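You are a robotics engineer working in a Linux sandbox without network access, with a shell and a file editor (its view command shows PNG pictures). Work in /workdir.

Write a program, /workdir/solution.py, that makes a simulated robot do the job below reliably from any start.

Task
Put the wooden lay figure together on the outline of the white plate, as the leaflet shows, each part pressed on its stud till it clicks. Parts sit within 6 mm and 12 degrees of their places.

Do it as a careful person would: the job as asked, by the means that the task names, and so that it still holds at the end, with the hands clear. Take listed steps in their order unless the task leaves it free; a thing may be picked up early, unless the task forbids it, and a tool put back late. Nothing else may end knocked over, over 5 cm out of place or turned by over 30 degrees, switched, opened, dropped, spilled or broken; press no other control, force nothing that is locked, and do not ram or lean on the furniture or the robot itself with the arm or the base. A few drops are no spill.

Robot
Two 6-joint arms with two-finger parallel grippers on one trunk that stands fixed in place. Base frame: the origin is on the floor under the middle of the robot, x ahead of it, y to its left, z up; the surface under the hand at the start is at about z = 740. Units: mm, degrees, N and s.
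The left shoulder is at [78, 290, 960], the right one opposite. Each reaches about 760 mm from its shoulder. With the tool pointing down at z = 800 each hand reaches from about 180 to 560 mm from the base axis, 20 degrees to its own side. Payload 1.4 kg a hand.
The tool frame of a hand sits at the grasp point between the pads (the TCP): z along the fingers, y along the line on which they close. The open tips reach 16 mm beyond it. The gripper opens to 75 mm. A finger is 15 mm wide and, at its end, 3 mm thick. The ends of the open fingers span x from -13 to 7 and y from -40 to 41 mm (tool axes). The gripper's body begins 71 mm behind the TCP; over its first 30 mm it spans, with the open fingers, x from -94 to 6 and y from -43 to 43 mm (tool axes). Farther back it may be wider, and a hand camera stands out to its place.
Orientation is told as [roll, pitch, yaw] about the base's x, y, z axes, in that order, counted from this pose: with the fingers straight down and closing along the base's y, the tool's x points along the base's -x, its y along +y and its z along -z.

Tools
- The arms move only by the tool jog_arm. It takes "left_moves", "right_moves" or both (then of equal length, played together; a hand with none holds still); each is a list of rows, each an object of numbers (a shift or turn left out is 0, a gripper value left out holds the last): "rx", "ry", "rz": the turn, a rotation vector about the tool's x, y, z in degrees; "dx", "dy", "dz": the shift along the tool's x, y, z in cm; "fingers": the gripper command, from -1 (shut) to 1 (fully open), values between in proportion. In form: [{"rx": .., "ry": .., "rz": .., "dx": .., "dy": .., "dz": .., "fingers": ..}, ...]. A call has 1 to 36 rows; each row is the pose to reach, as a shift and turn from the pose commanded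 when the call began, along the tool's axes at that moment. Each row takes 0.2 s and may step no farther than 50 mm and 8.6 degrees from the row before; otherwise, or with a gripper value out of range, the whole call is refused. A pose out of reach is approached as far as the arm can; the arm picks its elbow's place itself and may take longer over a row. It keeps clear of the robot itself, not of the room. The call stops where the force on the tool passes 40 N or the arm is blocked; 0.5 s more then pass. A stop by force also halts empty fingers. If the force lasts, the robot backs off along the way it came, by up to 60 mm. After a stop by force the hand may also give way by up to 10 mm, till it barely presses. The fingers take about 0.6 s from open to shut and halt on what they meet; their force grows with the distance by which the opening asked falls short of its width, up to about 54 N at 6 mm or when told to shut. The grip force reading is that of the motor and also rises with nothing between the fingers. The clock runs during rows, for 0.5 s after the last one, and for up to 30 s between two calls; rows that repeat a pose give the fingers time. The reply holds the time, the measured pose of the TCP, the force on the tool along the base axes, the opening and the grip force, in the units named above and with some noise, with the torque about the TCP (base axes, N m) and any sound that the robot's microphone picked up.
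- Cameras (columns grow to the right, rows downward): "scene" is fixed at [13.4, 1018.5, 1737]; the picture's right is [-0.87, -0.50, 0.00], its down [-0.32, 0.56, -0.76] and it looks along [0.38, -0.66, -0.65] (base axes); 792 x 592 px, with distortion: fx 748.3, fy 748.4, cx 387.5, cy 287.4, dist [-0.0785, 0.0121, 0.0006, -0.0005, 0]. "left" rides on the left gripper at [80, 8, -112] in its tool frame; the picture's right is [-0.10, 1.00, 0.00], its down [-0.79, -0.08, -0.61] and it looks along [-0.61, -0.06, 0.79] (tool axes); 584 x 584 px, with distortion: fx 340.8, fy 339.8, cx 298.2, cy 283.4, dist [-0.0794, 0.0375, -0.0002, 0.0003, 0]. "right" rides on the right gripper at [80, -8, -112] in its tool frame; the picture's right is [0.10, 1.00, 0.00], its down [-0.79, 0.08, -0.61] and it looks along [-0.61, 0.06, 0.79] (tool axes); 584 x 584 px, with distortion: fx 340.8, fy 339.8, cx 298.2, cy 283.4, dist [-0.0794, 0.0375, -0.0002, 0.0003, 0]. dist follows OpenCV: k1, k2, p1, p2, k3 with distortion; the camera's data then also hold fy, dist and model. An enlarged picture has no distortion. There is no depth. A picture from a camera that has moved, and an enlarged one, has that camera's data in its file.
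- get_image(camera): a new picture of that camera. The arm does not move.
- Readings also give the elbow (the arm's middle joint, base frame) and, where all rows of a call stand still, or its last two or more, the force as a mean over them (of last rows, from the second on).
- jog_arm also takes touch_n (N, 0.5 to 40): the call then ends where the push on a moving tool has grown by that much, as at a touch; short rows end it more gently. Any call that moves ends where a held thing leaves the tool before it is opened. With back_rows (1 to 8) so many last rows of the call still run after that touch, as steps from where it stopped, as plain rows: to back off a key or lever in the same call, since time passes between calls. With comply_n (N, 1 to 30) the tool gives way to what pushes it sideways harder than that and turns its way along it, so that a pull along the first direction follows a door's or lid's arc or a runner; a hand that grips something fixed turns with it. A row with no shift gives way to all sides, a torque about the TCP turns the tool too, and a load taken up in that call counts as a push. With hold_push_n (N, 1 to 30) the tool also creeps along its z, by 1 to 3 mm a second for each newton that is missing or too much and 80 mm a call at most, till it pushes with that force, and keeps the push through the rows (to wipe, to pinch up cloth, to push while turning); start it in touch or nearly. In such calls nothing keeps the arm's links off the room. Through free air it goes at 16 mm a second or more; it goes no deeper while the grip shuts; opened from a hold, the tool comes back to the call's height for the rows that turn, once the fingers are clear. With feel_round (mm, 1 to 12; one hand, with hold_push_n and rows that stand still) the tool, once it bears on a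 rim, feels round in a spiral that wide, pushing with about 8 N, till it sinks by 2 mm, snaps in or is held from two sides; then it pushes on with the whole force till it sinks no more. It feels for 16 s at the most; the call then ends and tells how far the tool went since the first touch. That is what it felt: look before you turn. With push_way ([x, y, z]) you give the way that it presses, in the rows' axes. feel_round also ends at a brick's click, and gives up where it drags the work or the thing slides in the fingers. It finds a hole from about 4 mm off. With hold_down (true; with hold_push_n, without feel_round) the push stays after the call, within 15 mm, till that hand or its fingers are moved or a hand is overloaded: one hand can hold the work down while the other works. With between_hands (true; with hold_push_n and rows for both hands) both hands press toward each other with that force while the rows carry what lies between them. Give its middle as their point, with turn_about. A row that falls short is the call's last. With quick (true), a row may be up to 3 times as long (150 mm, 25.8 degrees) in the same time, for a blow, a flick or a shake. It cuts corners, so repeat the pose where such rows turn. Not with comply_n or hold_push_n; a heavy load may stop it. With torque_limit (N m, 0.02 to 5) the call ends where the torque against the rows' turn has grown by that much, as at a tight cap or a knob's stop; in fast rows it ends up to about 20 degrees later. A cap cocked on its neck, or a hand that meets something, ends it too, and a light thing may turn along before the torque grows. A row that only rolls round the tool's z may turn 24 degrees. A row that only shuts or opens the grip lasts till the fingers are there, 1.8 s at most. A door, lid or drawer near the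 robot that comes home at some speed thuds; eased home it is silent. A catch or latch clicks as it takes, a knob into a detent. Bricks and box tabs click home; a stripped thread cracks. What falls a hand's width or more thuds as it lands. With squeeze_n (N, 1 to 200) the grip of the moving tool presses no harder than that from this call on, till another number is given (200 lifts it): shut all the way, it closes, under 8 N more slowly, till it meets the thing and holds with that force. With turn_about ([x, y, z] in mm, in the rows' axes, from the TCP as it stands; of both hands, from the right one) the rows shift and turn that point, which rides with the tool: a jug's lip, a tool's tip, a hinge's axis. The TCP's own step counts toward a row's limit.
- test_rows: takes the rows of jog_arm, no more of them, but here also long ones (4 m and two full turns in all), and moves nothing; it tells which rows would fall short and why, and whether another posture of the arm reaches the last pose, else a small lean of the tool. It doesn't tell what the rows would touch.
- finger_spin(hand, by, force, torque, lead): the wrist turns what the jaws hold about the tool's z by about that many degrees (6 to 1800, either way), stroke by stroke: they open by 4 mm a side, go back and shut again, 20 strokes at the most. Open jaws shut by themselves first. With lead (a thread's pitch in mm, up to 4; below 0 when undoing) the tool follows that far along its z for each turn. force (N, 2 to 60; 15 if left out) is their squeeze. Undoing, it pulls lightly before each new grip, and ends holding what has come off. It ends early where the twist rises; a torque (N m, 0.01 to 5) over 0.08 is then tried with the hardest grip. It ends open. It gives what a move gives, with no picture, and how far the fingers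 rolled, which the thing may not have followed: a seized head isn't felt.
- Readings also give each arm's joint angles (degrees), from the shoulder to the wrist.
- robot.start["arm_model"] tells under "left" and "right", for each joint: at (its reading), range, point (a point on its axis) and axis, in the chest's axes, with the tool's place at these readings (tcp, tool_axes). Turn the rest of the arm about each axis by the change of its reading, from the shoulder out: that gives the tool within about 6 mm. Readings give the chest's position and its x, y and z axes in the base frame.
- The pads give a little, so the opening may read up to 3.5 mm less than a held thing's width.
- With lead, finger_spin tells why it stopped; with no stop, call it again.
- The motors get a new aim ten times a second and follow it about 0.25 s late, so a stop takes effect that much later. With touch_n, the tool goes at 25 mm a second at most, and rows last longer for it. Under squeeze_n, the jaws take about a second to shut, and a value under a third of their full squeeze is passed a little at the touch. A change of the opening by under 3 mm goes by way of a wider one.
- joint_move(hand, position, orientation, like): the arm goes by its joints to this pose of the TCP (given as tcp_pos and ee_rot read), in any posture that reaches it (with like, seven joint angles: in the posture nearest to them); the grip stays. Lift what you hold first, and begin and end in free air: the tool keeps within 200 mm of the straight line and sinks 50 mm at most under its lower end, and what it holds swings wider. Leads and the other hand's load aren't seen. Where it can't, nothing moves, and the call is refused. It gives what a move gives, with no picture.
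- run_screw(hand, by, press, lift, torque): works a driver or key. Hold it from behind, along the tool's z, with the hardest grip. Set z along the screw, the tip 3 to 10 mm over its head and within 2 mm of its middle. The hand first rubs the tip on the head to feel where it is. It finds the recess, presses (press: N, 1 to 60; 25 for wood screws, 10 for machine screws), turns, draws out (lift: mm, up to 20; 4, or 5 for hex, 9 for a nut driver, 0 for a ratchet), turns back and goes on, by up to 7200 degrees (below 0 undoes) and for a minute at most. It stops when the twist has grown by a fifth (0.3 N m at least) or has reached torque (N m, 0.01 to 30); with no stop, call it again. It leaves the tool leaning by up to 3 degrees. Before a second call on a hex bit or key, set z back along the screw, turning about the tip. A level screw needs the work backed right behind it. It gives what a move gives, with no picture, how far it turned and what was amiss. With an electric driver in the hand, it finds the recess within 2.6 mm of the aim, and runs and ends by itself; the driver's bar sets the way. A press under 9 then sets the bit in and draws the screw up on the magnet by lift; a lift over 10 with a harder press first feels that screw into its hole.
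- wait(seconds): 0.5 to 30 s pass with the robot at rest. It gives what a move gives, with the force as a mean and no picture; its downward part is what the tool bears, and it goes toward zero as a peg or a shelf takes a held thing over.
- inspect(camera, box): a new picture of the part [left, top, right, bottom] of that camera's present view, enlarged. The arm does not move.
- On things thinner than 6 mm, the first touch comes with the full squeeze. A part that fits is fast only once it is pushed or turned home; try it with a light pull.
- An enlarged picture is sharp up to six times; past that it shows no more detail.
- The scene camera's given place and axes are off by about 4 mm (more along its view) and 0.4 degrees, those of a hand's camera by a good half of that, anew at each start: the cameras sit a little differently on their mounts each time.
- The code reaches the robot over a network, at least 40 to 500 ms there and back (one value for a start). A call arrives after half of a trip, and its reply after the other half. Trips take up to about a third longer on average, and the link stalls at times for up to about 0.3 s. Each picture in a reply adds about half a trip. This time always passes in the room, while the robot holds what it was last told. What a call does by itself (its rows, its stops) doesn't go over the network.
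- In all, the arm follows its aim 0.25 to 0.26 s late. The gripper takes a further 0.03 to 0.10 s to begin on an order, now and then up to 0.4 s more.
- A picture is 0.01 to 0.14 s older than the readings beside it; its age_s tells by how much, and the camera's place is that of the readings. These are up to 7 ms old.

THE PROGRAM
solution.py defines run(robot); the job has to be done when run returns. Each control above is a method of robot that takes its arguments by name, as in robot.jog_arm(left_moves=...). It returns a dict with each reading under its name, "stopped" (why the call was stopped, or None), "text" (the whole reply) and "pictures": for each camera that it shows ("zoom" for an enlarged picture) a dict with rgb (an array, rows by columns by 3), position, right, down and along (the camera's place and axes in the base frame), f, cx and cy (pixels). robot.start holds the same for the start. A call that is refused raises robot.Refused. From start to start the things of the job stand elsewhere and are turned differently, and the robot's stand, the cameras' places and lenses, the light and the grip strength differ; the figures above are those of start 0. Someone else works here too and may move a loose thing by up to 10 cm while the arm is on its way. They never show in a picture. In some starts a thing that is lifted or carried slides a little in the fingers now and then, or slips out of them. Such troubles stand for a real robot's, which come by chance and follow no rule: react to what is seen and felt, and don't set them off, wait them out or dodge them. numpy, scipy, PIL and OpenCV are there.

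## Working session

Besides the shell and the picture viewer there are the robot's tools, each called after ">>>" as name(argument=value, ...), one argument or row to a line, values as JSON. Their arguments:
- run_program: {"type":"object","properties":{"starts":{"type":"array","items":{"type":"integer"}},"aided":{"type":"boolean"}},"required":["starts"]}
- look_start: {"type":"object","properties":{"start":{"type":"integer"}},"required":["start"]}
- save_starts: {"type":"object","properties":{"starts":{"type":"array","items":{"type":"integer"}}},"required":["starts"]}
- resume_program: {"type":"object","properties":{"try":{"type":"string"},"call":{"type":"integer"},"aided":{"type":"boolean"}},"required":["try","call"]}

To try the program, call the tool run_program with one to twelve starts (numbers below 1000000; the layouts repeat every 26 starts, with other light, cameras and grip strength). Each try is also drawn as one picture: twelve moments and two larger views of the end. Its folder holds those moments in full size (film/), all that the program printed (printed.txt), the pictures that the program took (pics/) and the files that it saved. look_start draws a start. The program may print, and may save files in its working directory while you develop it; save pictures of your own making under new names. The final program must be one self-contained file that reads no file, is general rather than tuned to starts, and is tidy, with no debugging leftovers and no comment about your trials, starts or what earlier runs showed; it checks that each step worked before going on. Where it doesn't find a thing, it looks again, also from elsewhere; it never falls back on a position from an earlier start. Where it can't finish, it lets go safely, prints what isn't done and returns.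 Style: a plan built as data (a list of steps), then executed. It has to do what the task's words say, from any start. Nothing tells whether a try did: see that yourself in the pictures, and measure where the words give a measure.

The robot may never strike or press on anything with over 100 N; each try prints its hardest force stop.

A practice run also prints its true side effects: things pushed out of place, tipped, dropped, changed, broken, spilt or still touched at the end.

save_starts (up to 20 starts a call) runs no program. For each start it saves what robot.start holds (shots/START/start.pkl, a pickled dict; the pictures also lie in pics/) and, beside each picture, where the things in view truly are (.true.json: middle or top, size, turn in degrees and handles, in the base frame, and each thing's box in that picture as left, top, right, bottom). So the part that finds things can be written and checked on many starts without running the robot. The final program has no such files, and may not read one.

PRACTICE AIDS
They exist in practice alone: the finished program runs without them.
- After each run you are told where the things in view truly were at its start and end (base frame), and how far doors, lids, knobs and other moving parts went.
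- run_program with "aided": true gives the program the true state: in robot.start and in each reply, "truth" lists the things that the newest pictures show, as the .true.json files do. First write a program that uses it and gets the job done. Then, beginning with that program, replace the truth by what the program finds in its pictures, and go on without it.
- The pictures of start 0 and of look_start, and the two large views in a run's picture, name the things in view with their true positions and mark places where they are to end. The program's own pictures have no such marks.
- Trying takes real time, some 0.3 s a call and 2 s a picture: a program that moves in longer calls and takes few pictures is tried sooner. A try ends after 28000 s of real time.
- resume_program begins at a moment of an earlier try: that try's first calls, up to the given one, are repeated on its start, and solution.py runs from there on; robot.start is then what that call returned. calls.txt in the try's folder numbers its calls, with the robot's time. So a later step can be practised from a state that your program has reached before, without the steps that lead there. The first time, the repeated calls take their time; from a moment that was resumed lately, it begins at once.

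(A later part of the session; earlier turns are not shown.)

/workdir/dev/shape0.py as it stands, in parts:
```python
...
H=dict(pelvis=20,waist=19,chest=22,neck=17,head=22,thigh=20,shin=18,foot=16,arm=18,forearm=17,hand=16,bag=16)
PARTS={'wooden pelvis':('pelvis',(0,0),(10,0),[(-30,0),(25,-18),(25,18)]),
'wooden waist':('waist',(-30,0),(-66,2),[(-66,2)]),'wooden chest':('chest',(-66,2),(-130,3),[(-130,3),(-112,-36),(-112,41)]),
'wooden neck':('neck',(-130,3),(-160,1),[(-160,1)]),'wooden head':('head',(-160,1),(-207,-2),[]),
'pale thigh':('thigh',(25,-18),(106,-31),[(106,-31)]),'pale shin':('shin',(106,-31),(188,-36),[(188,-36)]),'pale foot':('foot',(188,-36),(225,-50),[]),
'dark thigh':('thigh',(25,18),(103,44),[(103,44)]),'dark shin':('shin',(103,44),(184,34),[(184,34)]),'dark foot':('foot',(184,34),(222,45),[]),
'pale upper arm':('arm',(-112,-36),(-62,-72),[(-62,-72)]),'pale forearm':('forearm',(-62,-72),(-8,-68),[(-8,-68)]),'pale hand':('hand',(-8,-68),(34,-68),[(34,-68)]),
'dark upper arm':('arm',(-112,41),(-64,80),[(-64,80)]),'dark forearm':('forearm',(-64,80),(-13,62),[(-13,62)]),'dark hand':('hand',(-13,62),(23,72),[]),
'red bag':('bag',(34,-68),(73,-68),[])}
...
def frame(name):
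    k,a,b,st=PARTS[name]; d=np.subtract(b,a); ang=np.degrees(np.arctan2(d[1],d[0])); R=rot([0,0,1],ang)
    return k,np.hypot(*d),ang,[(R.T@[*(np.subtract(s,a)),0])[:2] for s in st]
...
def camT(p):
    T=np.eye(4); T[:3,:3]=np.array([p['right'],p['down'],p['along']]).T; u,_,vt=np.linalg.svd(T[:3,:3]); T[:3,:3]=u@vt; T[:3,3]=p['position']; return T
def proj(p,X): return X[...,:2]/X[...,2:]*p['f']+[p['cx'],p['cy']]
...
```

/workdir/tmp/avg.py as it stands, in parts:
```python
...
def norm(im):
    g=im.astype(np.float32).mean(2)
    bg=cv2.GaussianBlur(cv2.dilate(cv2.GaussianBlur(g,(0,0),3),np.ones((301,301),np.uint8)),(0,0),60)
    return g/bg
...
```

View /workdir/tmp/p0.png

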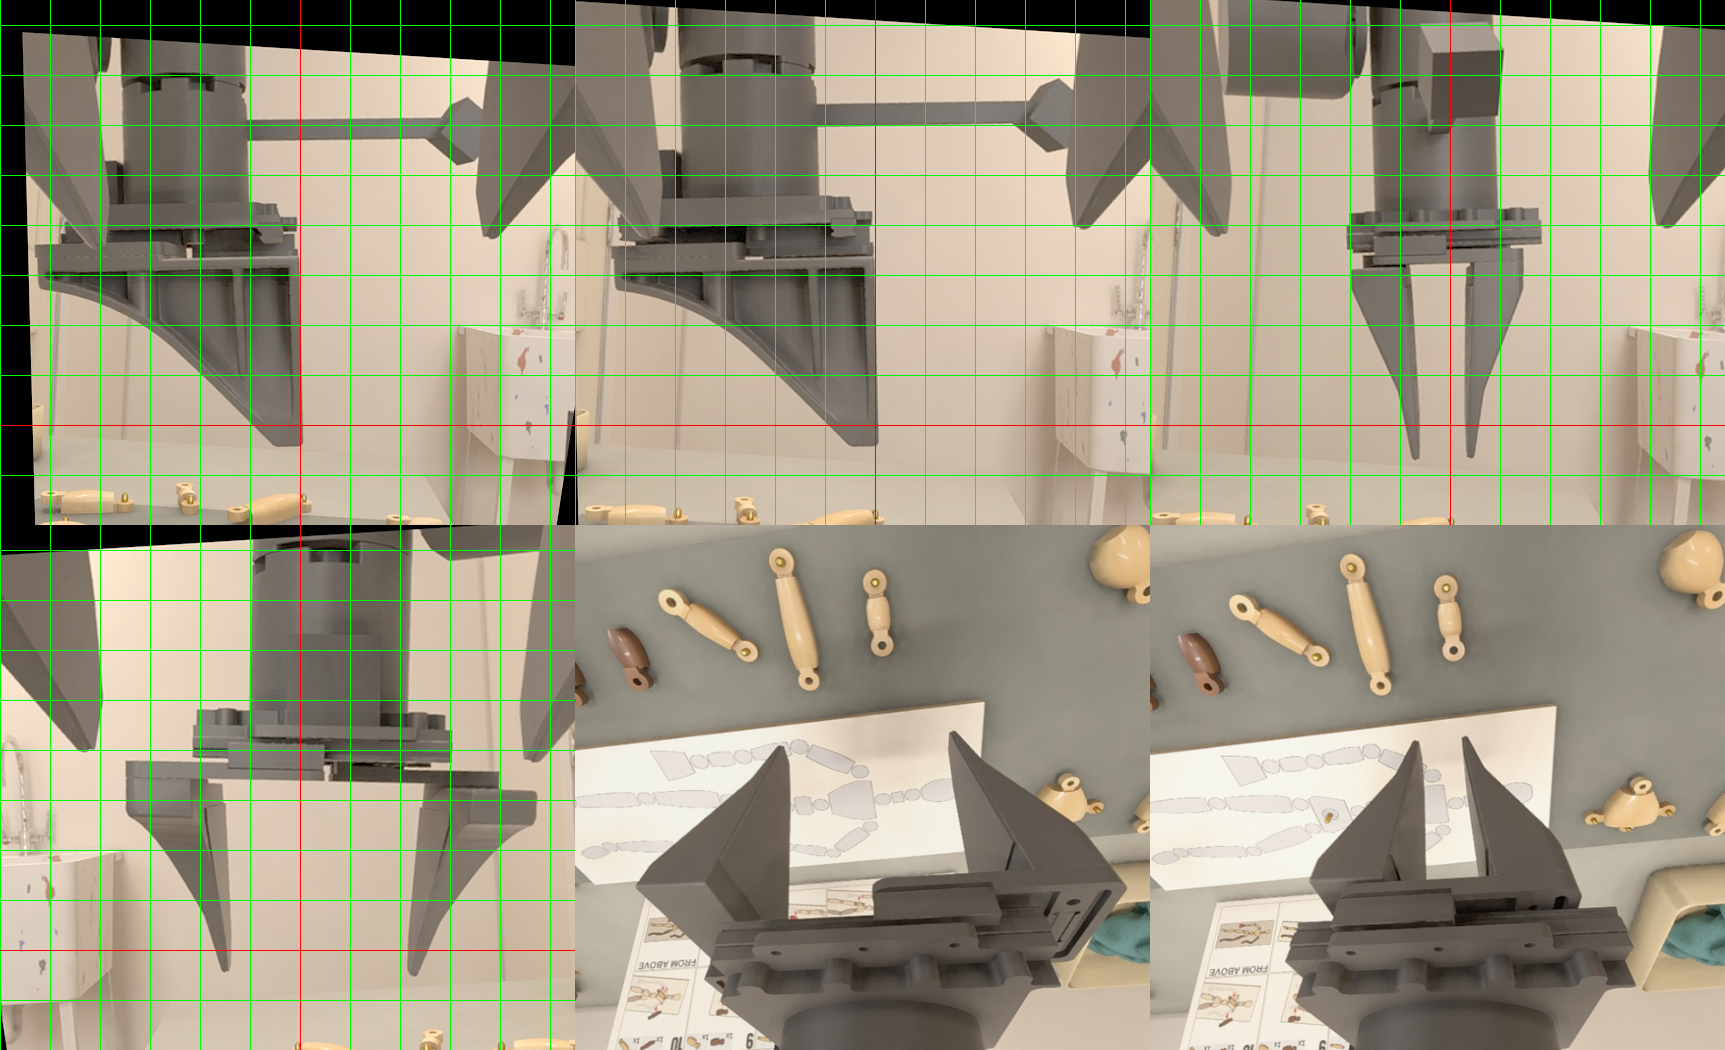

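```bash
mkdir -p /workdir/src; cd /workdir; cat > src/a_geometry.py <<'E'
"""Puts the wooden lay figure together on its plate.

Every part is found by fitting its solid model to the pictures.  The hand camera then tells where the held
part's eye lies against the stud, and the arm is corrected till the two agree before it presses.
Lengths are in mm and angles in degrees; poses are 4 x 4 matrices in the base frame unless said otherwise.
"""
from dataclasses import dataclass
from functools import lru_cache

import cv2
import numpy as np
from numpy.linalg import inv, norm
from scipy.optimize import linear_sum_assignment
from scipy.spatial import ConvexHull
from scipy.spatial.transform import Rotation

cv2.setNumThreads(1)

# ------------------------------------------------------------------------------------------------ geometry

X, Y, Z = np.eye(3)


def unit(v):
    v = np.asarray(v, float)
    return v / np.maximum(norm(v, axis=-1, keepdims=True), 1e-12)


def turn(vector):
    """Rotation matrix of a rotation vector."""
    return Rotation.from_rotvec(vector, degrees=True).as_matrix()


def turn_of(R):
    return Rotation.from_matrix(R).as_rotvec(degrees=True)


def turn_between(a, b):
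    axis = np.cross(a, b)
    return turn(unit(axis) * np.degrees(np.arctan2(norm(axis), np.dot(a, b))))


def pose(R=None, p=(0, 0, 0)):
    R, p = np.eye(3) if R is None else np.asarray(R), np.asarray(p, float)
    T = np.zeros(np.broadcast_shapes(R.shape[:-2], p.shape[:-1]) + (4, 4))
    T[..., :3, :3], T[..., :3, 3], T[..., 3, 3] = R, p, 1
    return T


def apply(T, points):
    points = np.asarray(points, float)
    if points.ndim == 1:
        return T[..., :3, :3] @ points + T[..., :3, 3]
    return points @ np.swapaxes(T[..., :3, :3], -1, -2) + T[..., None, :3, 3]


def shifted(T, by):
    return pose(p=by) @ T


def turned_about(point, R):
    return pose(R, point - R @ point)


def heading(T):
    return np.degrees(np.arctan2(T[..., 1, 0], T[..., 0, 0]))


def tilt(T):
    return np.degrees(np.arccos(np.clip(T[..., 2, 2], -1, 1)))


def wrapped(angle):
    return (angle + 180) % 360 - 180


def blend(A, B, t):
    return pose(turn(t * turn_of(B[:3, :3] @ A[:3, :3].T)) @ A[:3, :3], A[:3, 3] + t * (B[:3, 3] - A[:3, 3]))


def gap(A, B):
    """Distance and angle between two poses."""
    return norm(A[:3, 3] - B[:3, 3]), norm(turn_of(A[:3, :3].T @ B[:3, :3]))


E
cat > src/b_kit.py <<'E'
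# ------------------------------------------------------------------------------------------------- the kit

LUG_RADIUS, LUG_TOP, EYE_BOTTOM, EYE_TOP, HOLE_RADIUS = 8.0, 7.5, 7.7, 15.5, 3.25
STUD_RADIUS, STUD_TOP, PLATE_STUD_TOP, BODY_START = 2.95, 15.0, 17.0, 9.5
PLATE_CORNERS = np.array([[-226, -95.6], [243.8, -95.6], [243.8, 99], [-226, 99]])
PELVIS_PLAN = np.array([[-20, 17], [-20, -17], [6, -27], [15, -24], [15, 24], [6, 27]])

# Bodies: half widths at nine even stations; height at the start, the highest point and the end; the share of
# the height up to which the sides stand upright.
BODIES = {
    "waist": ([11, 12, 12.7, 13, 13, 13, 12.7, 12, 11], (17.6, 19, 17.6), .48),
    "chest": ([14, 17.1, 20, 22.8, 25, 26.3, 26.9, 26.7, 26], (18, 22, 20), .5),
    "neck": ([7.4, 7.2, 7.05, 7, 7, 7, 7.05, 7.2, 7.4], (17, 17, 17), .47),
    "head": ([7, 10.5, 12.9, 14.3, 14.9, 14.7, 13.9, 11.4, 7.2], (18, 22, 18), .44),
    "thigh": ([9.5, 11.1, 11.9, 11.8, 11.5, 10.8, 10, 9.1, 8], (18, 20, 16.8), .51),
    "shin": ([8.1, 9.4, 10, 9.8, 9.5, 8.8, 8, 7.2, 6.45], (16.7, 18, 15.6), .52),
    "foot": ([7, 7.85, 8.45, 8.8, 8.95, 8.7, 7.9, 6.4, 4.1], (15.2, 16, 14), .58),
    "upper arm": ([8, 8.8, 9.3, 9.45, 9.35, 9.1, 8.75, 8.15, 7.5], (16.7, 18, 16.2), .52),
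    "forearm": ([7.05, 7.85, 8.35, 8.45, 8.15, 7.65, 7.2, 6.6, 6], (15.8, 17, 14.9), .59),
    "hand": ([6, 7, 7.75, 8, 8, 8, 7.75, 7, 6], (14, 16, 14), .59),
    "bag": ([12, 12.95, 13.9, 14.75, 15.6, 16.3, 16.9, 17.5, 18], (14.8, 16, 16), .65),
}

# The leaflet, step by step: the part, what it is pressed onto, where its eye and its far end lie on the outline
# (origin at the plate's stud, x towards the feet), and where its own studs stand.
LEAFLET = [
    ("wooden pelvis", None, (0, 0), (25, 0), [(-30, 0), (25, -18), (25, 18)]),
    ("wooden waist", "wooden pelvis", (-30, 0), (-66, 2), [(-66, 2)]),
    ("wooden chest", "wooden waist", (-66, 2), (-130, 3), [(-130, 3), (-112, -36), (-112, 41)]),
    ("wooden neck", "wooden chest", (-130, 3), (-160, 1), [(-160, 1)]),
    ("wooden head", "wooden neck", (-160, 1), (-207, -2), []),
    ("dark thigh", "wooden pelvis", (25, 18), (103, 44), [(103, 44)]),
    ("pale thigh", "wooden pelvis", (25, -18), (106, -31), [(106, -31)]),
    ("dark shin", "dark thigh", (103, 44), (184, 34), [(184, 34)]),
    ("pale shin", "pale thigh", (106, -31), (188, -36), [(188, -36)]),
    ("dark foot", "dark shin", (184, 34), (222, 45), []),
    ("pale foot", "pale shin", (188, -36), (225, -50), []),
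    ("dark upper arm", "wooden chest", (-112, 41), (-64, 80), [(-64, 80)]),
    ("pale upper arm", "wooden chest", (-112, -36), (-62, -72), [(-62, -72)]),
    ("dark forearm", "dark upper arm", (-64, 80), (-13, 62), [(-13, 62)]),
    ("pale forearm", "pale upper arm", (-62, -72), (-8, -68), [(-8, -68)]),
    ("dark hand", "dark forearm", (-13, 62), (23, 72), []),
    ("pale hand", "pale forearm", (-8, -68), (34, -68), [(34, -68)]),
    ("red bag", "pale hand", (34, -68), (73, -68), []),
]

RIM, CREASE, LINE = 0, 1, 2  # kinds of contour: against the background, within a thing, printed


def ring(centre, radius, z, n=28):
    a = np.arange(n) * 2 * np.pi / n
    return np.c_[centre[0] + radius * np.cos(a), centre[1] + radius * np.sin(a), np.full(n, z)]


def prism(plan, z0, z1):
    return np.array([[*p[:2], z] for p in plan for z in (z0, z1)], float)


def bar(a, b, z0, z1):
    side = 5 * np.cross(Z, unit([*(b - a)[:2], 0]))[:2]
    return prism([a[:2] + side, a[:2] - side, b[:2] + side, b[:2] - side], z0, z1)


def stud(at, bottom, top):
    return np.vstack([ring(at, STUD_RADIUS, bottom, 12), ring(at, STUD_RADIUS, top - 2.5, 12), ring(at, 1.45, top, 12)])


def along(polygon, step):
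    """Evenly spaced points and tangents round a closed polygon."""
    points, tangents = [], []
    for a, b in zip(polygon, np.roll(polygon, -1, 0)):
        n = max(1, round(norm(b - a) / step))
        points.append(a + np.outer((np.arange(n) + .5) / n, b - a))
        tangents.append(np.tile(unit(b - a), (n, 1)))
    return np.vstack(points), np.vstack(tangents)


class Solid:
    """A convex piece."""

    def __init__(self, points):
        self.hull = ConvexHull(points)
        self.points = self.hull.points[self.hull.vertices]
        self.planes = np.unique(self.hull.equations.round(3), axis=0)
        self.centre = (self.points.min(0) + self.points.max(0)) / 2
        self.radius = norm(self.points - self.centre, axis=1).max()

    def depth(self, points):
        """How far outside the points lie (below 0: inside)."""
        return (points @ self.planes[:, :3].T + self.planes[:, 3]).max(-1)

    def crossed(self, points, eye, grow):
        """Which lines of sight meet the piece: in front of their point, and anywhere."""
        front, anywhere = np.zeros((2, len(points)), bool)
        rays = eye - points
        off = norm(np.cross(self.centre - points, rays), axis=1) / norm(rays, axis=1)
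        k = np.flatnonzero(off < self.radius + grow + .1)
        if len(k):
            start = points[k] @ self.planes[:, :3].T + self.planes[:, 3]
            rate = rays[k] @ self.planes[:, :3].T + 1e-9
            t = (grow - start) / rate
            enter, leave = np.where(rate < 0, t, -9).max(1), np.where(rate > 0, t, 9).min(1)
            anywhere[k] = enter < leave
            front[k] = anywhere[k] & (leave > 0) & (enter < 1) | (start.max(1) < .1)
        return front, anywhere

    def edges(self, step):
        """Rows of point, tangent, the normals of the two faces and length along the piece's edges."""
        hull, rows = self.hull, []
        normals = hull.equations[:, :3]
        for face, (corners, neighbours) in enumerate(zip(hull.simplices, hull.neighbors)):
            for k, other in enumerate(neighbours):
                if other > face and normals[face] @ normals[other] < .99999:
                    a, b = hull.points[corners[k - 1]], hull.points[corners[k - 2]]
                    length = norm(b - a)
                    n = max(1, round(length / step))
                    rest = [*((b - a) / length), *normals[face], *normals[other], length / n]
                    rows += [[*(a + (i + .5) / n * (b - a)), *rest] for i in range(n)]
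        return np.array(rows)


@dataclass
class Contour:
    points: np.ndarray
    normals: np.ndarray  # across both the edge and the line of sight, outwards
    kinds: np.ndarray
    lengths: np.ndarray

    def __getitem__(self, k):
        return Contour(self.points[k], self.normals[k], self.kinds[k], self.lengths[k])

    def moved(self, T):
        return Contour(apply(T, self.points), self.normals @ T[:3, :3].T, self.kinds, self.lengths)

    @staticmethod
    def of(points, tangents, outwards, kinds, lengths, eye):
        normals = unit(np.cross(tangents, eye - points))
        normals *= np.where((normals * outwards).sum(1) < 0, -1, 1)[:, None]
        return Contour(points, normals, kinds, lengths)

    @staticmethod
    def joined(contours):
        return Contour(*(np.concatenate(field) for field in zip(*(vars(c).values() for c in contours))))


class Shape:
    """Convex pieces, with the rims of a hole through them at the given heights."""

    def __init__(self, pieces, hole=()):
        self.solids = [Solid(p) for p in pieces]
        self.corners = np.vstack([s.points for s in self.solids])
        self.middle = (self.corners.min(0) + self.corners.max(0)) / 2
        self.radius = norm(self.corners - self.middle, axis=1).max()
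        edges = [s.edges(1.0) for s in self.solids]
        owners = [np.full(len(e), i) for i, e in enumerate(edges)]
        for z, up in zip(hole, (-Z, Z)):
            points, tangents = along(ring((0, 0), HOLE_RADIUS, z, 20), 9)
            edges.append(np.c_[points, tangents, np.tile([*up, *up, 1.5], (len(points), 1))])
            owners.append(np.full(len(points), -1))
        self.edge, self.owner = np.vstack(edges), np.concatenate(owners)
        self.sharp = ((self.edge[:, 6:9] * self.edge[:, 9:12]).sum(1) < .6) | (self.owner < 0)

    def hides(self, points, eye, grow):
        hidden = np.zeros(len(points), bool)
        rays = eye - points
        k = np.flatnonzero(norm(np.cross(self.middle - points, rays), axis=1) < (self.radius + grow) * norm(rays, axis=1))
        if len(k):
            for solid in self.solids:
                hidden[k] |= solid.crossed(points[k], eye, grow)[0]
        return hidden

    def contour(self, eye):
        rays = eye - self.edge[:, :3]
        first, second = (self.edge[:, 6:9] * rays).sum(1) > 0, (self.edge[:, 9:12] * rays).sum(1) > 0
        k = np.flatnonzero((first != second) | (self.sharp & first & second))
        edge, owner, rim = self.edge[k], self.owner[k], (first != second)[k]
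        seen = np.ones(len(k), bool)
        for i, solid in enumerate(self.solids):
            others = np.flatnonzero((owner != i) & seen)
            lifted = edge[others, :3] + .2 * edge[others, 6:9] * (owner[others, None] < 0)
            front, anywhere = solid.crossed(lifted, eye, -.05)
            seen[others[front]] = False
            rim[others[anywhere]] = False
        edge = edge[seen]
        return Contour.of(edge[:, :3], edge[:, 3:6], edge[:, 6:9] + edge[:, 9:12], np.where(rim[seen], RIM, CREASE),
                          edge[:, 12], eye)


class Part(Shape):
    """A part in its own frame: the origin under its eye, x along it, z up."""

    def __init__(self, name, parent, eye, end, studs):
        self.name, self.parent = name, parent
        shade, self.kind = name.split(" ", 1)
        self.colour = "pale" if shade == "wooden" else shade
        way = np.subtract(end, eye)
        self.length = norm(way)
        self.seat = pose(turn(Z * np.degrees(np.arctan2(way[1], way[0]))), [*eye, 0])
        self.studs = [apply(inv(self.seat), [*s, 0]) for s in studs]
        if self.kind == "pelvis":
            self.plan, hole, hub = PELVIS_PLAN, (0, 20), np.zeros(3)
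            top = self.plan.mean(0) + .8 * (self.plan - self.plan.mean(0))
            pieces = [np.vstack([prism(self.plan, 0, 15.2), prism(top, 20, 20)])]
        else:
            widths, heights, upright = BODIES[self.kind]
            xs = np.linspace(BODY_START, self.length - (BODY_START if studs else 0), 9)
            self.plan = np.vstack([np.c_[xs, np.negative(widths)], np.c_[xs, widths][::-1]])
            hole, hub = (EYE_BOTTOM, EYE_TOP), X * xs[4]
            pieces = [self.body(xs, np.array(widths), heights, upright),
                      prism(ring((0, 0), LUG_RADIUS, 0), EYE_BOTTOM, EYE_TOP), bar(4 * X, 11.5 * X, EYE_BOTTOM, EYE_TOP)]
        for at in self.studs:
            pieces += [prism(ring(at, LUG_RADIUS, 0), 0, LUG_TOP), stud(at, LUG_TOP, STUD_TOP),
                       bar(at, at + 14 * unit(hub - at), 0, LUG_TOP)]
        super().__init__(pieces, hole)

    @staticmethod
    def body(xs, widths, heights, upright):
        peak = widths.argmax()
        ends = np.where(np.arange(9) < peak, 0, -1)
        swell = (widths - widths[ends]) / np.maximum(widths[peak] - widths[ends], 1e-6)
        low = np.array(heights)[ends]
        arc, sections = np.linspace(0, np.pi, 11), []
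        for x, w, h in zip(xs, widths, low + swell.clip(0, 1) * (heights[1] - low)):
            dome = h * (upright + (1 - upright) * np.sin(arc))
            sections += [np.c_[np.full(11, x), w * np.cos(arc), dome], [[x, w, 0], [x, -w, 0]]]
        return np.vstack(sections)


class Plate(Shape):
    """The white plate: its printed outline, its edges and its stud."""

    def __init__(self, parts):
        super().__init__([stud((0, 0), 0, PLATE_STUD_TOP)])
        figures = [apply(p.seat, np.c_[p.plan, np.zeros(len(p.plan))]) for p in parts]
        figures += [ring(p.seat[:2, 3], 7.92, 0, 36) for p in parts]
        lines = [along(f, 1.5) for f in figures]
        border = along(np.c_[PLATE_CORNERS, np.zeros(4)], 3)
        self.points, self.tangents = (np.vstack(x) for x in zip(*lines, border))
        self.kinds = np.where(np.arange(len(self.points)) < len(self.points) - len(border[0]), LINE, CREASE)

    def contour(self, eye):
        return Contour.of(self.points, self.tangents, np.cross(self.tangents, Z), self.kinds,
                          np.full(len(self.points), 1.5), eye)


PARTS = {row[0]: Part(*row) for row in LEAFLET}
PLATE = Plate(PARTS.values())


E
cat > src/c_arm.py <<'E'
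# ------------------------------------------------------------------------------------- the arms and grippers

SIDE = {"left": 1, "right": -1}
DOWN = np.diag([-1., 1, -1])  # the tool's axes at roll, pitch and yaw 0
UPPER_ARM, FOREARM, ELBOW_OFFSET, WRIST_LINK, HAND_LENGTH, HAND_OFFSET = 264.04, 252.21, 13.76, 74.05, 166.28, 44.0
JOINT_RANGE = np.array([[-148, 173], [-88, 118], [2, 175], [-88, 88], [2, 178], [-118, 118]])
FULL_OPENING, FINGER_TIP = 75.0, 16.0


def joints_for(hand, T):
    """Joint angles and the stretch from shoulder to wrist for tool poses."""
    s, x, z = SIDE[hand], T[..., :3, 0], T[..., :3, 2]
    wrist = T[..., :3, 3] - HAND_LENGTH * z - HAND_OFFSET * x - [60, 300 * s, 960]
    bearing = np.arctan2(wrist[..., 1], wrist[..., 0])
    out = np.stack([np.cos(bearing), np.sin(bearing), 0 * bearing], -1)
    pitch = np.arctan2((z * out).sum(-1), z[..., 2]) % (2 * np.pi)
    r = np.hypot(wrist[..., 0], wrist[..., 1]) - 20 - WRIST_LINK * np.sin(pitch)
    h = wrist[..., 2] - WRIST_LINK * np.cos(pitch)
    stretch = np.hypot(r, h)
    bend = np.arccos(np.clip((stretch ** 2 - UPPER_ARM ** 2 - FOREARM ** 2) / (2 * UPPER_ARM * FOREARM), -1, 1))
    lift = np.arctan2(r, h) - np.arctan2(FOREARM * np.sin(bend), UPPER_ARM + FOREARM * np.cos(bend))
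    swing = np.arcsin(np.clip((z * np.cross(Z, out)).sum(-1), -1, 1))
    x0 = np.cos(pitch)[..., None] * out - np.sin(pitch)[..., None] * Z
    roll = np.arctan2((x * np.cross(z, x0)).sum(-1), (x * x0).sum(-1))
    q = np.degrees(np.stack([-s * bearing, lift, bend, pitch - lift - bend, s * swing, -s * roll], -1))
    return q + [0, 0, ELBOW_OFFSET, -ELBOW_OFFSET, 90, 0], stretch


def tool_for(hand, q):
    s = SIDE[hand]
    R = turn(-s * q[0] * Z)
    p = np.array([60, 300 * s, 960]) + 20 * R[:, 0]
    for angle, length in ((q[1], UPPER_ARM), (q[2] - ELBOW_OFFSET, FOREARM), (q[3] + ELBOW_OFFSET, WRIST_LINK)):
        R = R @ turn(angle * Y)
        p = p + length * R[:, 2]
    R = R @ turn(-s * (q[4] - 90) * X) @ turn(-s * q[5] * Z)
    return pose(R, p + HAND_LENGTH * R[:, 2] + HAND_OFFSET * R[:, 0])


def reachable(hand, T, margin=6.0, stretch_limit=509.0):
    q, stretch = joints_for(hand, T)
    return (stretch < stretch_limit) & ((q > JOINT_RANGE[:, 0] + margin) & (q < JOINT_RANGE[:, 1] - margin)).all(-1)


def read_tool(reading, hand):
    R = Rotation.from_euler("xyz", reading[hand + "_ee_rot"], degrees=True).as_matrix() @ DOWN
    return pose(R, reading[hand + "_tcp_pos"])


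# A finger in sections: z, x from and to, and the inner and outer face counted from the pad.
FINGER = np.array([[16, -4, 6.5, 0, 2.8], [-12, -31, 6.5, .3, 7.5], [-36, -56, 6.5, .8, 16.5], [-54, -94, 6.5, 1, 23.5],
                   [-72, -96, 6.5, 1, 25]])


@lru_cache(maxsize=None)
def gripper_shape(opening):
    pieces = [prism([(-96, -46), (-96, 46), (8, -46), (8, 46)], -101, -66)]
    for side in (-1, 1):
        corners = [[[x, side * (opening / 2 + y), z] for x in (x0, x1) for y in (y0, y1)] for z, x0, x1, y0, y1 in FINGER]
        pieces += [np.vstack(corners[:2]), np.vstack(corners[1:])]
    return Shape(pieces)


E
cat > src/d_vision.py <<'E'
# -------------------------------------------------------------------------------------- fitting to pictures


def camera_pose(picture):
    R = np.array([picture["right"], picture["down"], picture["along"]], float).T
    return pose(Rotation.from_matrix(R).as_matrix(), picture["position"])


@dataclass
class Fit:
    T: np.ndarray
    share: float  # of the contour in sight that lies on an edge of the picture
    seen: float  # length of that contour
    spread: np.ndarray  # covariance of the turn and the shift


class View:
    """An enlarged (so undistorted) picture and the best known pose of its camera."""

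    def __init__(self, picture, T=None):
        self.f, self.centre = picture["f"], np.array([picture["cx"], picture["cy"]])
        self.rgb = np.ascontiguousarray(picture["rgb"])
        self.size = np.array(self.rgb.shape[1::-1])
        self.T = camera_pose(picture) if T is None else T
        self.blind = []  # shapes and poses, in the camera's frame, that block the view
        self.tone = np.log(self.rgb.astype(np.float32) + 12)
        self.smoothed = {}

    def image(self, blur):
        if blur not in self.smoothed:
            self.smoothed[blur] = cv2.GaussianBlur(np.sqrt(self.rgb.astype(np.float32) + 4), (0, 0), blur)
        return self.smoothed[blur]

    def pixels(self, local):
        return local[..., :2] / np.maximum(local[..., 2:], 1) * self.f + self.centre

    def project(self, points):
        return self.pixels(apply(inv(self.T), points))

    def inside(self, pixels, border=3):
        return ((pixels > border) & (pixels < self.size - 1 - border)).all(-1)

    def on_level(self, pixels, z):
        rays = np.concatenate([(pixels - self.centre) / self.f, np.ones_like(pixels[..., :1])], -1) @ self.T[:3, :3].T
        return self.T[:3, 3] + rays * (z - self.T[2, 3]) / np.minimum(rays[..., 2:], -1e-3)

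    def outline(self, group, T, others=()):
        """What the camera sees of a group of placed shapes at the pose T, in the group's frame."""
        to_camera = inv(self.T) @ T
        eye = inv(to_camera)[:3, 3]
        blockers = [(s, inv(to_camera) @ at, 1.2) for s, at in self.blind] + [(s, inv(T) @ at, .6) for s, at in others]
        found = []
        for shape, at in group:
            middle = apply(to_camera @ at, shape.middle)
            if shape is not PLATE and not self.inside(self.pixels(middle), -self.f * shape.radius / max(middle[2], 1)):
                continue
            contour = shape.contour(apply(inv(at), eye)).moved(at)
            local = apply(to_camera, contour.points)
            contour = contour[self.inside(self.pixels(local)) & (local[:, 2] > 30) & (local[:, 2] < 4000)]
            for other, where, grow in blockers + [(s, w, .6) for s, w in group if s is not shape]:
                back = inv(where)
                contour = contour[~other.hides(apply(back, contour.points), apply(back, eye), grow)]
            found.append(contour)
        return Contour.joined(found) if found else Contour(np.zeros((0, 3)), np.zeros((0, 3)), np.zeros(0), np.zeros(0))

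    def profiles(self, contour, T, reach):
        """Edge strength across each contour point, out to reach pixels to both sides."""
        to_camera = inv(self.T) @ T
        local = apply(to_camera, contour.points)
        normals = unit((contour.normals @ to_camera[:3, :3].T)[:, :2])
        step = .5 if reach <= 4 else 1. if reach <= 12 else 2.
        offsets = np.arange(-reach - 3 * step, reach + 3.1 * step, step)
        places = self.pixels(local)[:, None] + offsets[:, None] * normals[:, None]
        values = cv2.remap(self.image(max(.8, .8 * step)), places.astype(np.float32), None, cv2.INTER_LINEAR,
                           borderMode=cv2.BORDER_REPLICATE)
        slope = values[:, 4:-2] - values[:, 2:-4]
        strength = np.sqrt((slope ** 2).sum(2))
        kinds = contour.kinds[:, None]
        if reach > 4:
            warmer_inside = slope[..., 2] - slope[..., 0]
            strength = np.where(kinds == RIM, (2 * warmer_inside).clip(0) + .4 * strength, strength)
        grey = values.sum(2)
        line = (grey[:, :-6] + grey[:, 6:] - 2 * grey[:, 3:-3]).clip(0) * .3
        strength = np.where(kinds == LINE, line if reach <= 12 else slope.sum(2).clip(0) * .6, strength)
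        return local, normals, offsets[3:-3], strength

    def edges(self, contour, T, reach):
        """For each contour point: the way to the likeliest edge in pixels, and whether there is one."""
        local, normals, offsets, strength = self.profiles(contour, T, reach)
        peaks = np.zeros_like(strength)
        peaks[:, 1:-1] = strength[:, 1:-1] * (strength[:, 1:-1] >= np.maximum(strength[:, :-2], strength[:, 2:]))
        k = (np.sqrt(peaks) * np.exp(-.5 * (offsets / reach) ** 2)).argmax(1).clip(1, len(offsets) - 2)
        rows = np.arange(len(k))
        a, b, c = strength[rows, k - 1], strength[rows, k], strength[rows, k + 1]
        way = offsets[k] + (offsets[1] - offsets[0]) * np.clip(.5 * (a - c) / np.minimum(a - 2 * b + c, -1e-6), -.5, .5)
        return local, normals, way, peaks[rows, k] > .1

    def fit(self, group, T, sigma, reaches=(10, 6, 4, 3, 2), pivot=None, others=(), prior=None):
        """Refines the pose of a group.  sigma: how far it may turn and shift from the prior about the pivot."""
        prior = T if prior is None else prior
        pivot = group[0][0].middle if pivot is None else pivot
        stiffness = np.diag(1 / np.square(np.broadcast_to(sigma, 6).astype(float)))
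        contour = drawn = None
        for reach in reaches:
            if contour is None or gap(drawn, T)[0] > 1.5 or gap(drawn, T)[1] > 2:
                contour, drawn = self.outline(group, T, others), T
            used = contour if reach <= 4 else contour[(contour.kinds != CREASE) | (group[0][0] is PLATE)]
            if len(used.points) < 12:
                return Fit(T, 0, 0, inv(stiffness))
            local, normals, way, found = self.edges(used, T, reach)
            push = np.c_[normals, -(normals * local[:, :2]).sum(1) / local[:, 2]] * (self.f / local[:, 2:])
            push = push @ self.T[:3, :3].T
            centre = apply(T, pivot)
            J = np.c_[np.radians(np.cross(apply(T, used.points) - centre, push)), push]
            strayed = np.r_[turn_of(T[:3, :3] @ prior[:3, :3].T), centre - apply(prior, pivot)]
            trust = found * used.lengths * np.where(used.kinds == CREASE, .6, 1) / max(1, reach / 3) ** 2
            change = np.zeros(6)
            for softness in (.6, .4, .25, .25, .25):
                weights = trust / (1 + ((way - J @ change) / (softness * reach)) ** 2)
                information = J.T @ (J * weights[:, None]) + stiffness
                change = np.linalg.solve(information, J.T @ (weights * way) - stiffness @ strayed)
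            T = shifted(turned_about(centre, turn(change[:3])), change[3:]) @ T
        good = found & (np.abs(way - J @ change) < .8)
        return Fit(T, used.lengths[good].sum() / used.lengths.sum(), used.lengths.sum(), inv(information))

    def slides(self, group, T, reach, others=(), count=3):
        """Poses that shift and roll the group's image, by up to reach pixels, onto the picture's edges."""
        contour = self.outline(group, T, others)
        contour = contour[(contour.kinds != CREASE) | (group[0][0] is PLATE)]
        contour = contour[::len(contour.points) // 400 + 1]
        if len(contour.points) < 12:
            return [T]
        cell = max(2, round(reach / 16))
        small = cv2.resize(self.image(.6 * cell), None, fx=1 / cell, fy=1 / cell, interpolation=cv2.INTER_AREA)
        n = int(reach / cell) + 1
        slopes = np.stack([cv2.Sobel(small, cv2.CV_32F, *d, scale=.25) for d in ((1, 0), (0, 1))], -1)
        cues = np.stack([2 * (slopes[:, :, 2] - slopes[:, :, 0]), slopes.sum(2)])
        cues = np.pad(cues / (norm(cues, axis=-1, keepdims=True) + .5), ((0, 0), (n, n), (n, n), (0, 0)))
        windows = np.lib.stride_tricks.sliding_window_view(cues, (2 * n + 1, 2 * n + 1), (1, 2))
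        to_camera = inv(self.T) @ T
        middle = apply(to_camera, contour.points).mean(0)
        tries = []
        for roll in (0, -3, 3) if reach > 25 else (0,):
            for scale in (1, .95, 1.05) if reach > 25 else (1,):
                moved = shifted(pose(turn(roll * unit(middle))), (scale - 1) * middle) @ to_camera
                pixels = self.pixels(apply(moved, contour.points))
                k = self.inside(pixels, cell)
                normals = unit((contour.normals[k] @ moved[:3, :3].T)[:, :2]).astype(np.float32)
                column, row = (pixels[k] / cell).astype(int).T
                agree = np.einsum("nkij,nk->nij", windows[(contour.kinds[k] != RIM) * 1, row, column], normals)
                either = contour.kinds[k] == CREASE
                agree[either] = np.abs(agree[either])
                score = (agree.clip(0) ** 2).sum(0)
                for _ in range(count):
                    i, j = np.unravel_index(score.argmax(), score.shape)
                    tries.append((score[i, j], np.array([j - n, i - n]) * cell, moved))
                    score[max(i - 3, 0):i + 4, max(j - 3, 0):j + 4] = 0
        best = []
        for _, shift, moved in sorted(tries, key=lambda t: -t[0]):
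            if all(norm(shift - other) > 3 * cell for other, _ in best):
                aim = np.r_[middle[:2] / middle[2] + shift / self.f, 1]
                best.append((shift, self.T @ pose(turn_between(unit(middle), unit(aim))) @ moved))
        return [T for _, T in best[:count]]

    def search(self, group, T, sigma, reach, enough=.7, **options):
        """Fits a group that may lie up to reach pixels from where it is expected."""
        best = None
        for start in self.slides(group, T, reach, options.get("others", ())):
            fit = self.fit(group, start, sigma, (16, 12, 8, 6, 4, 3, 2), prior=T, **options)
            if best is None or fit.share > best.share:
                best = fit
            if best.share > enough:
                break
        return best


E
cat > dev/load.py <<'E'
import glob,os
os.environ.setdefault('OMP_NUM_THREADS','1'); os.environ.setdefault('OPENBLAS_NUM_THREADS','1')
for _f in sorted(glob.glob('/workdir/src/*.py')): exec(compile(open(_f).read(),_f,'exec'))
import pickle,time
def overlay(view,items,scale=1.0,crop=None):
    im=cv2.resize(view.rgb[:,:,::-1],None,fx=scale,fy=scale,interpolation=cv2.INTER_CUBIC if scale>1 else cv2.INTER_AREA)
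    for group,T,*o in items:
        c=view.outline(group,T,o[0] if o else ())
        for u,k in zip((view.project(apply(T,c.points))+.5)*scale-.5,c.kinds):
            cv2.circle(im,(int(u[0]*16),int(u[1]*16)),10,[(0,255,0),(255,0,0),(0,0,255)][int(k)],-1,cv2.LINE_AA,4)
    return im
def montage(ims,cols,path,size=None):
    size=size or ims[0].shape[1::-1]
    ims=[cv2.resize(i,size,interpolation=cv2.INTER_AREA) for i in ims]
    while len(ims)%cols: ims.append(np.zeros_like(ims[0]))
    cv2.imwrite(path,np.vstack([np.hstack(ims[i:i+cols]) for i in range(0,len(ims),cols)]))
I4=np.eye(4)
E
cat > tmp/err0.py <<'E'
import sys; sys.path.insert(0,'dev')
from load import *
for s in (2,8):
    D=pickle.load(open(f'runs/007_start{s}/views.pkl','rb')); st=D['start']
    Tp=pose(turn(-90*Z),[526,-12,757]); out=[]; ims=[]
    t=time.time()
    for sh in D['shots']:
        h=sh['hand']; mount=inv(read_tool(st,h))@camera_pose(st['pictures'][h])
        v=View(sh['pic']); v.blind=[(gripper_shape(75),inv(mount))]
        Tr=v.T@inv(mount); piv=apply(inv(Tp),Tr[:3,3])
        f=v.search([(PLATE,I4)],Tp,(4,4,4,12,12,12),70,pivot=piv)
        Tt=Tp@inv(f.T)@Tr; q=joints_for(h,Tr)[0]
        print(h,'%.2f %4.0f'%(f.share,f.seen),'q',q.round(),'rot',turn_of(Tt[:3,:3]@Tr[:3,:3].T).round(1),'pos',(Tt-Tr)[:3,3].round(1),'dq',(joints_for(h,Tt)[0]-q).round(1),'sd',np.sqrt(np.diag(f.spread)).round(2)[[0,3]]) if s==8 else 0
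        out.append((h,Tr,Tt,f.share,f.seen,f.spread,sh)); ims.append(overlay(v,[([(PLATE,I4)],f.T)]))
    print(time.time()-t,np.round([o[3] for o in out],2))
    pickle.dump(out,open(f'tmp/err{s}.pkl','wb'))
montage(ims[::5][:8],4,'tmp/p0.png',(480,480))
E
python3 tmp/err0.py
```

```text
3.0335488319396973 [0.98 1.   0.98 1.   1.   0.99 0.99 1.   1.   0.99 0.92 1.   1.   0.98
 1.   1.   1.   0.97 0.98 1.   1.   1.   0.94 1.   0.99 0.93 0.97 1.
 0.99 1.   1.   0.99 1.   0.98 1.   0.98 1.   0.99 1.   1.   1.   1.
 0.99 0.99]
left 0.99 1578 q [25. 39. 87. 29. 98. -6.] rot [ 2.2  4.8 -2. ] pos [-1.  -0.5 -7.6] dq [-0.   4.6 -7.2  7.7 -0.8 -1.9] sd [0.02 0.05]
left 1.00 1184 q [ 38.  64.  40.  77. 130.  32.] rot [ 3.2  5.3 -1.4] pos [ 2.   4.6 -0.6] dq [ -0.6  13.6 -25.8  16.8  -0.6  -2.6] sd [0.04 0.07]
left 0.98 1722 q [27. 63. 48. 37. 68. 10.] rot [ 2.5  4.1 -1.6] pos [ -1.1   3.1 -11.8] dq [ -0.2   9.2 -16.9  13.2  -0.5  -1.9] sd [0.02 0.04]
left 1.00 1074 q [ 21.  64.  53.  35.  69. 105.] rot [ 1.9  4.7 -1.8] pos [ -2.6  -0.6 -13.6] dq [ -0.    7.7 -14.2  12.3  -0.7  -1.8] sd [0.05 0.16]
left 1.00 2120 q [33. 51. 67. 44. 86. 57.] rot [ 2.8  4.4 -1.9] pos [-1.3  4.8 -8.2] dq [ -0.5   5.9 -10.    9.5  -0.6  -2.3] sd [0.02 0.03]
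left 0.99 1695 q [ 34.  59.  58.  46. 100. -77.] rot [ 2.6  4.7 -1.9] pos [ 1.2  1.4 -9. ] dq [ -0.5   6.7 -12.   10.4  -1.1  -2.2] sd [0.03 0.06]
left 0.99 1472 q [21. 56. 58. 56. 90. 14.] rot [ 1.6  4.9 -1.8] pos [-2.7  0.9 -3.3] dq [ -0.    7.  -12.3  10.5  -0.6  -1.7] sd [0.03 0.04]
left 1.00 1503 q [ 42.  58.  60.  61. 111. -68.] rot [ 3.2  4.8 -1.8] pos [ 4.   1.5 -4.4] dq [ -0.6   6.6 -11.6   9.8  -0.8  -2.6] sd [0.05 0.06]
left 0.99 2120 q [ 42.  63.  48.  61. 107. -30.] rot [ 3.3  4.4 -1.9] pos [ 3.3  4.9 -3. ] dq [ -0.7   9.  -16.7  12.5  -0.7  -2.7] sd [0.03 0.04]
left 0.99 1662 q [ 33.  36. 108.   4. 101. -96.] rot [ 2.9  4.7 -2. ] pos [  2.5  -2.6 -15.4] dq [-0.3  3.8 -5.8  7.1 -1.2 -2.1] sd [0.04 0.05]
left 0.91 2636 q [  20.   66.   40.   62.   66. -100.] rot [ 1.   4.4 -1.6] pos [-7.3 -2.  -8.2] dq [  0.2  10.9 -20.8  14.9  -0.8  -1.4] sd [0.02 0.04]
left 1.00  740 q [ 30.  48.  83.  31. 120. -75.] rot [ 2.5  5.5 -2. ] pos [  3.8  -3.3 -10. ] dq [-0.1  4.7 -7.8  8.1 -1.2 -2.2] sd [0.08 0.16]
left 1.00 1948 q [26. 62. 40. 73. 93. 48.] rot [ 1.8  4.8 -1.9] pos [-5.8  2.8 -2.6] dq [ -0.1  13.8 -26.4  17.6  -0.5  -2. ] sd [0.03 0.05]
left 0.99 1758 q [ 42.  41.  94.   2.  87. -83.] rot [ 3.9  3.6 -1.9] pos [  4.    1.1 -18. ] dq [-0.7  4.  -6.3  7.7 -1.3 -2.4] sd [0.02 0.06]
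left 0.99 1378 q [  38.   61.   47.   77.   97. -100.] rot [ 2.2  4.6 -1.7] pos [ 0.8  1.1 -3.3] dq [ -0.5   9.5 -17.8  12.9  -0.8  -2.4] sd [0.05 0.09]
left 1.00 1971 q [ 31.  57.  52.  69. 102.  84.] rot [ 2.3  5.2 -1.9] pos [-4.3  3.5 -3.9] dq [ -0.3   7.7 -13.6  11.1  -0.7  -2.3] sd [0.02 0.04]
left 1.00 1902 q [ 42.  51.  70.  52. 107. -80.] rot [ 3.2  4.7 -1.8] pos [ 3.5  2.4 -7. ] dq [-0.7  5.4 -9.1  8.6 -0.9 -2.6] sd [0.04 0.06]
left 0.98 2298 q [  29.   62.   36.   77.   66. -108.] rot [ 1.5  3.9 -1.5] pos [-4.9  2.1 -6.2] dq [ -0.2  11.8 -22.3  15.4  -0.7  -1.9] sd [0.02 0.07]
left 0.99 2538 q [27. 46. 74. 35. 76.  6.] rot [ 2.4  4.2 -2. ] pos [-1.2  0.9 -8.5] dq [-0.   5.4 -8.8  8.7 -0.6 -2. ] sd [0.02 0.03]
left 1.00  975 q [ 29.  53.  67.  57. 112. -13.] rot [ 1.9  5.2 -1.6] pos [2.2 0.9 0. ] dq [ -0.3   5.9 -10.5   9.3  -0.8  -2.1] sd [0.06 0.07]
left 1.00 1305 q [ 16.  58.  67.  29.  63. 106.] rot [ 1.3  4.6 -1.7] pos [ -1.4  -3.  -12.1] dq [ 0.1  5.6 -9.9  9.8 -0.6 -1.6] sd [0.05 0.13]
left 0.99 1191 q [10. 48. 87. 14. 63. 93.] rot [ 0.8  4.7 -1.7] pos [ -0.7  -5.6 -13.7] dq [ 0.5  4.5 -7.2  8.1 -0.6 -1.2] sd [0.05 0.09]
right 0.95 3027 q [ 12.  19. 122.  -2.  65. -77.] rot [ 0.4  2.8 -1.4] pos [ -5.4 -11.2  -7.9] dq [-1.6  0.3 -0.   2.1 -0.8  0.5] sd [0.01 0.06]
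right 0.98 1083 q [12. 34. 98. 36. 82. 98.] rot [-0.4  1.5 -2.2] pos [  3.5 -17.1  -3.5] dq [-2.2  1.  -1.1  1.7  0.2 -0. ] sd [0.05 0.07]
right 1.00 1746 q [ 36.  63.  40.  59. 112.  26.] rot [-0.3  0.7 -1.6] pos [  0.5 -11.3  -4.8] dq [-1.1 -0.7  2.3 -0.6 -0.1  0.6] sd [0.02 0.04]
right 0.95 3198 q [ 11.  46.  68.  56.  61. -55.] rot [-0.4  2.7 -1.7] pos [-5.7 -9.9 -2.2] dq [-1.1  0.7 -0.7  2.5 -0.   0.7] sd [0.01 0.06]
right 0.95 3058 q [ 21.  23. 115.   9.  76. -83.] rot [-0.2  2.5 -1.6] pos [ -6.4 -12.8  -8.2] dq [-1.4  0.1  0.7  1.5 -0.5  0.5] sd [0.01 0.05]
right 1.00  951 q [ 40.  55.  80.  39. 135. -73.] rot [-0.4  0.2 -1.5] pos [ -3.1 -15.9  -5.8] dq [-1.3 -0.7  3.  -1.8  0.2  0.2] sd [0.06 0.06]
right 0.99 2406 q [ 43.  41.  81.  32.  95. -56.] rot [-1.   1.7 -1.7] pos [ -5.3 -15.2  -8.5] dq [-0.9 -0.7  2.5  0.2 -0.1  0.9] sd [0.02 0.05]
right 0.99 2150 q [ 35.  36.  84.  41.  78. -70.] rot [-1.3  2.  -2. ] pos [ -5.8 -16.5  -5.8] dq [-1.2 -0.7  1.9  1.   0.2  0.8] sd [0.02 0.06]
right 0.99  994 q [ 26.  58.  56.  70. 110. -39.] rot [-0.4  0.5 -2.1] pos [ -2.8 -11.7  -3.7] dq [-1.3 -0.3  1.7 -0.4  0.1  0.9] sd [0.07 0.11]
right 0.99 1570 q [ 39.  57.  55.  37. 100. -65.] rot [-0.6  1.9 -1.5] pos [ -5.6 -14.2 -10.6] dq [-0.8 -1.   3.4 -0.3 -0.3  1. ] sd [0.03 0.09]
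right 0.99 1054 q [ 40.  53.  76.  52. 131. -51.] rot [-0.5  0.1 -1.7] pos [ -2.4 -16.   -6.1] dq [-1.4 -0.6  2.9 -1.6  0.3  0.4] sd [0.06 0.06]
right 0.93 1389 q [ 27.  52.  58.  75.  68. -90.] rot [-1.7  1.9 -1.8] pos [ -5.1 -15.9  -2.1] dq [-1.3 -0.6  1.7  1.1  0.7  0.6] sd [0.04 0.1 ]
right 1.00  507 q [ 22.  54.  61.  56. 128.  82.] rot [-0.2  0.1 -1.3] pos [  2.9 -13.6  -1.9] dq [-1.5  0.1  0.3 -0.3  0.1 -0.2] sd [0.06 0.09]
right 0.98 2552 q [28. 43. 76. 38. 88. -0.] rot [-0.4  1.7 -1.8] pos [ -2.  -10.6  -4.8] dq [-1.1  0.3  0.3  1.1 -0.2  0.8] sd [0.02 0.04]
right 1.00 2420 q [ 12.  32. 116.   3.  64.  74.] rot [-0.   2.3 -2. ] pos [  5.  -14.4  -3.8] dq [-2.1  1.1 -1.5  2.6 -0.4  0.1] sd [0.02 0.04]
right 0.97  618 q [ 15.  46.  77.  25.  78. 104.] rot [-0.1  2.4 -2. ] pos [  4.3 -16.9  -5.9] dq [-1.8  1.3 -2.   3.  -0.3  0.4] sd [0.13 0.47]
right 0.99 1065 q [13. 55. 56. 68. 93. 66.] rot [-0.5  1.  -2. ] pos [  3.2 -12.6  -2.4] dq [-1.5  1.4 -2.   1.7  0.3  0.5] sd [0.05 0.07]
right 0.96 1617 q [20. 35. 93. 32. 93. 74.] rot [-0.3  1.3 -2. ] pos [  3.4 -15.1  -3.8] dq [-1.9  0.7 -0.5  1.1 -0.1  0.1] sd [0.02 0.05]
right 0.99 1298 q [ 33.  59.  53.  55. 121.  10.] rot [-0.1  0.5 -1.5] pos [  0.  -10.7  -5.2] dq [-1.1 -0.2  1.5 -0.5 -0.1  0.5] sd [0.02 0.05]
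right 0.97 1572 q [15. 52. 69. 33. 66. 49.] rot [-0.2  2.3 -1.9] pos [  2.8 -12.5  -4.2] dq [-1.4  1.2 -1.8  2.5 -0.1  0.7] sd [0.03 0.07]
right 0.99 1881 q [32. 59. 52. 43. 89. 14.] rot [-0.4  1.6 -1.7] pos [ -1.4 -10.8  -4.6] dq [-1.  -0.1  0.8  0.8 -0.1  0.9] sd [0.02 0.03]
right 0.99 2362 q [ 37.  42.  78.  46. 106.  94.] rot [-0.8  0.6 -1.8] pos [  3.7 -16.6  -4.3] dq [-1.7 -0.3  1.3 -0.   0.3  0. ] sd [0.02 0.04]
2.7320075035095215 [0.99 1.   0.98 1.   1.   0.99 0.99 1.   0.99 0.99 0.91 1.   1.   0.99
 0.99 1.   1.   0.98 0.99 1.   1.   0.99 0.95 0.98 1.   0.95 0.95 1.
 0.99 0.99 0.99 0.99 0.99 0.93 1.   0.98 1.   0.97 0.99 0.96 0.99 0.97
 0.99 0.99]
```

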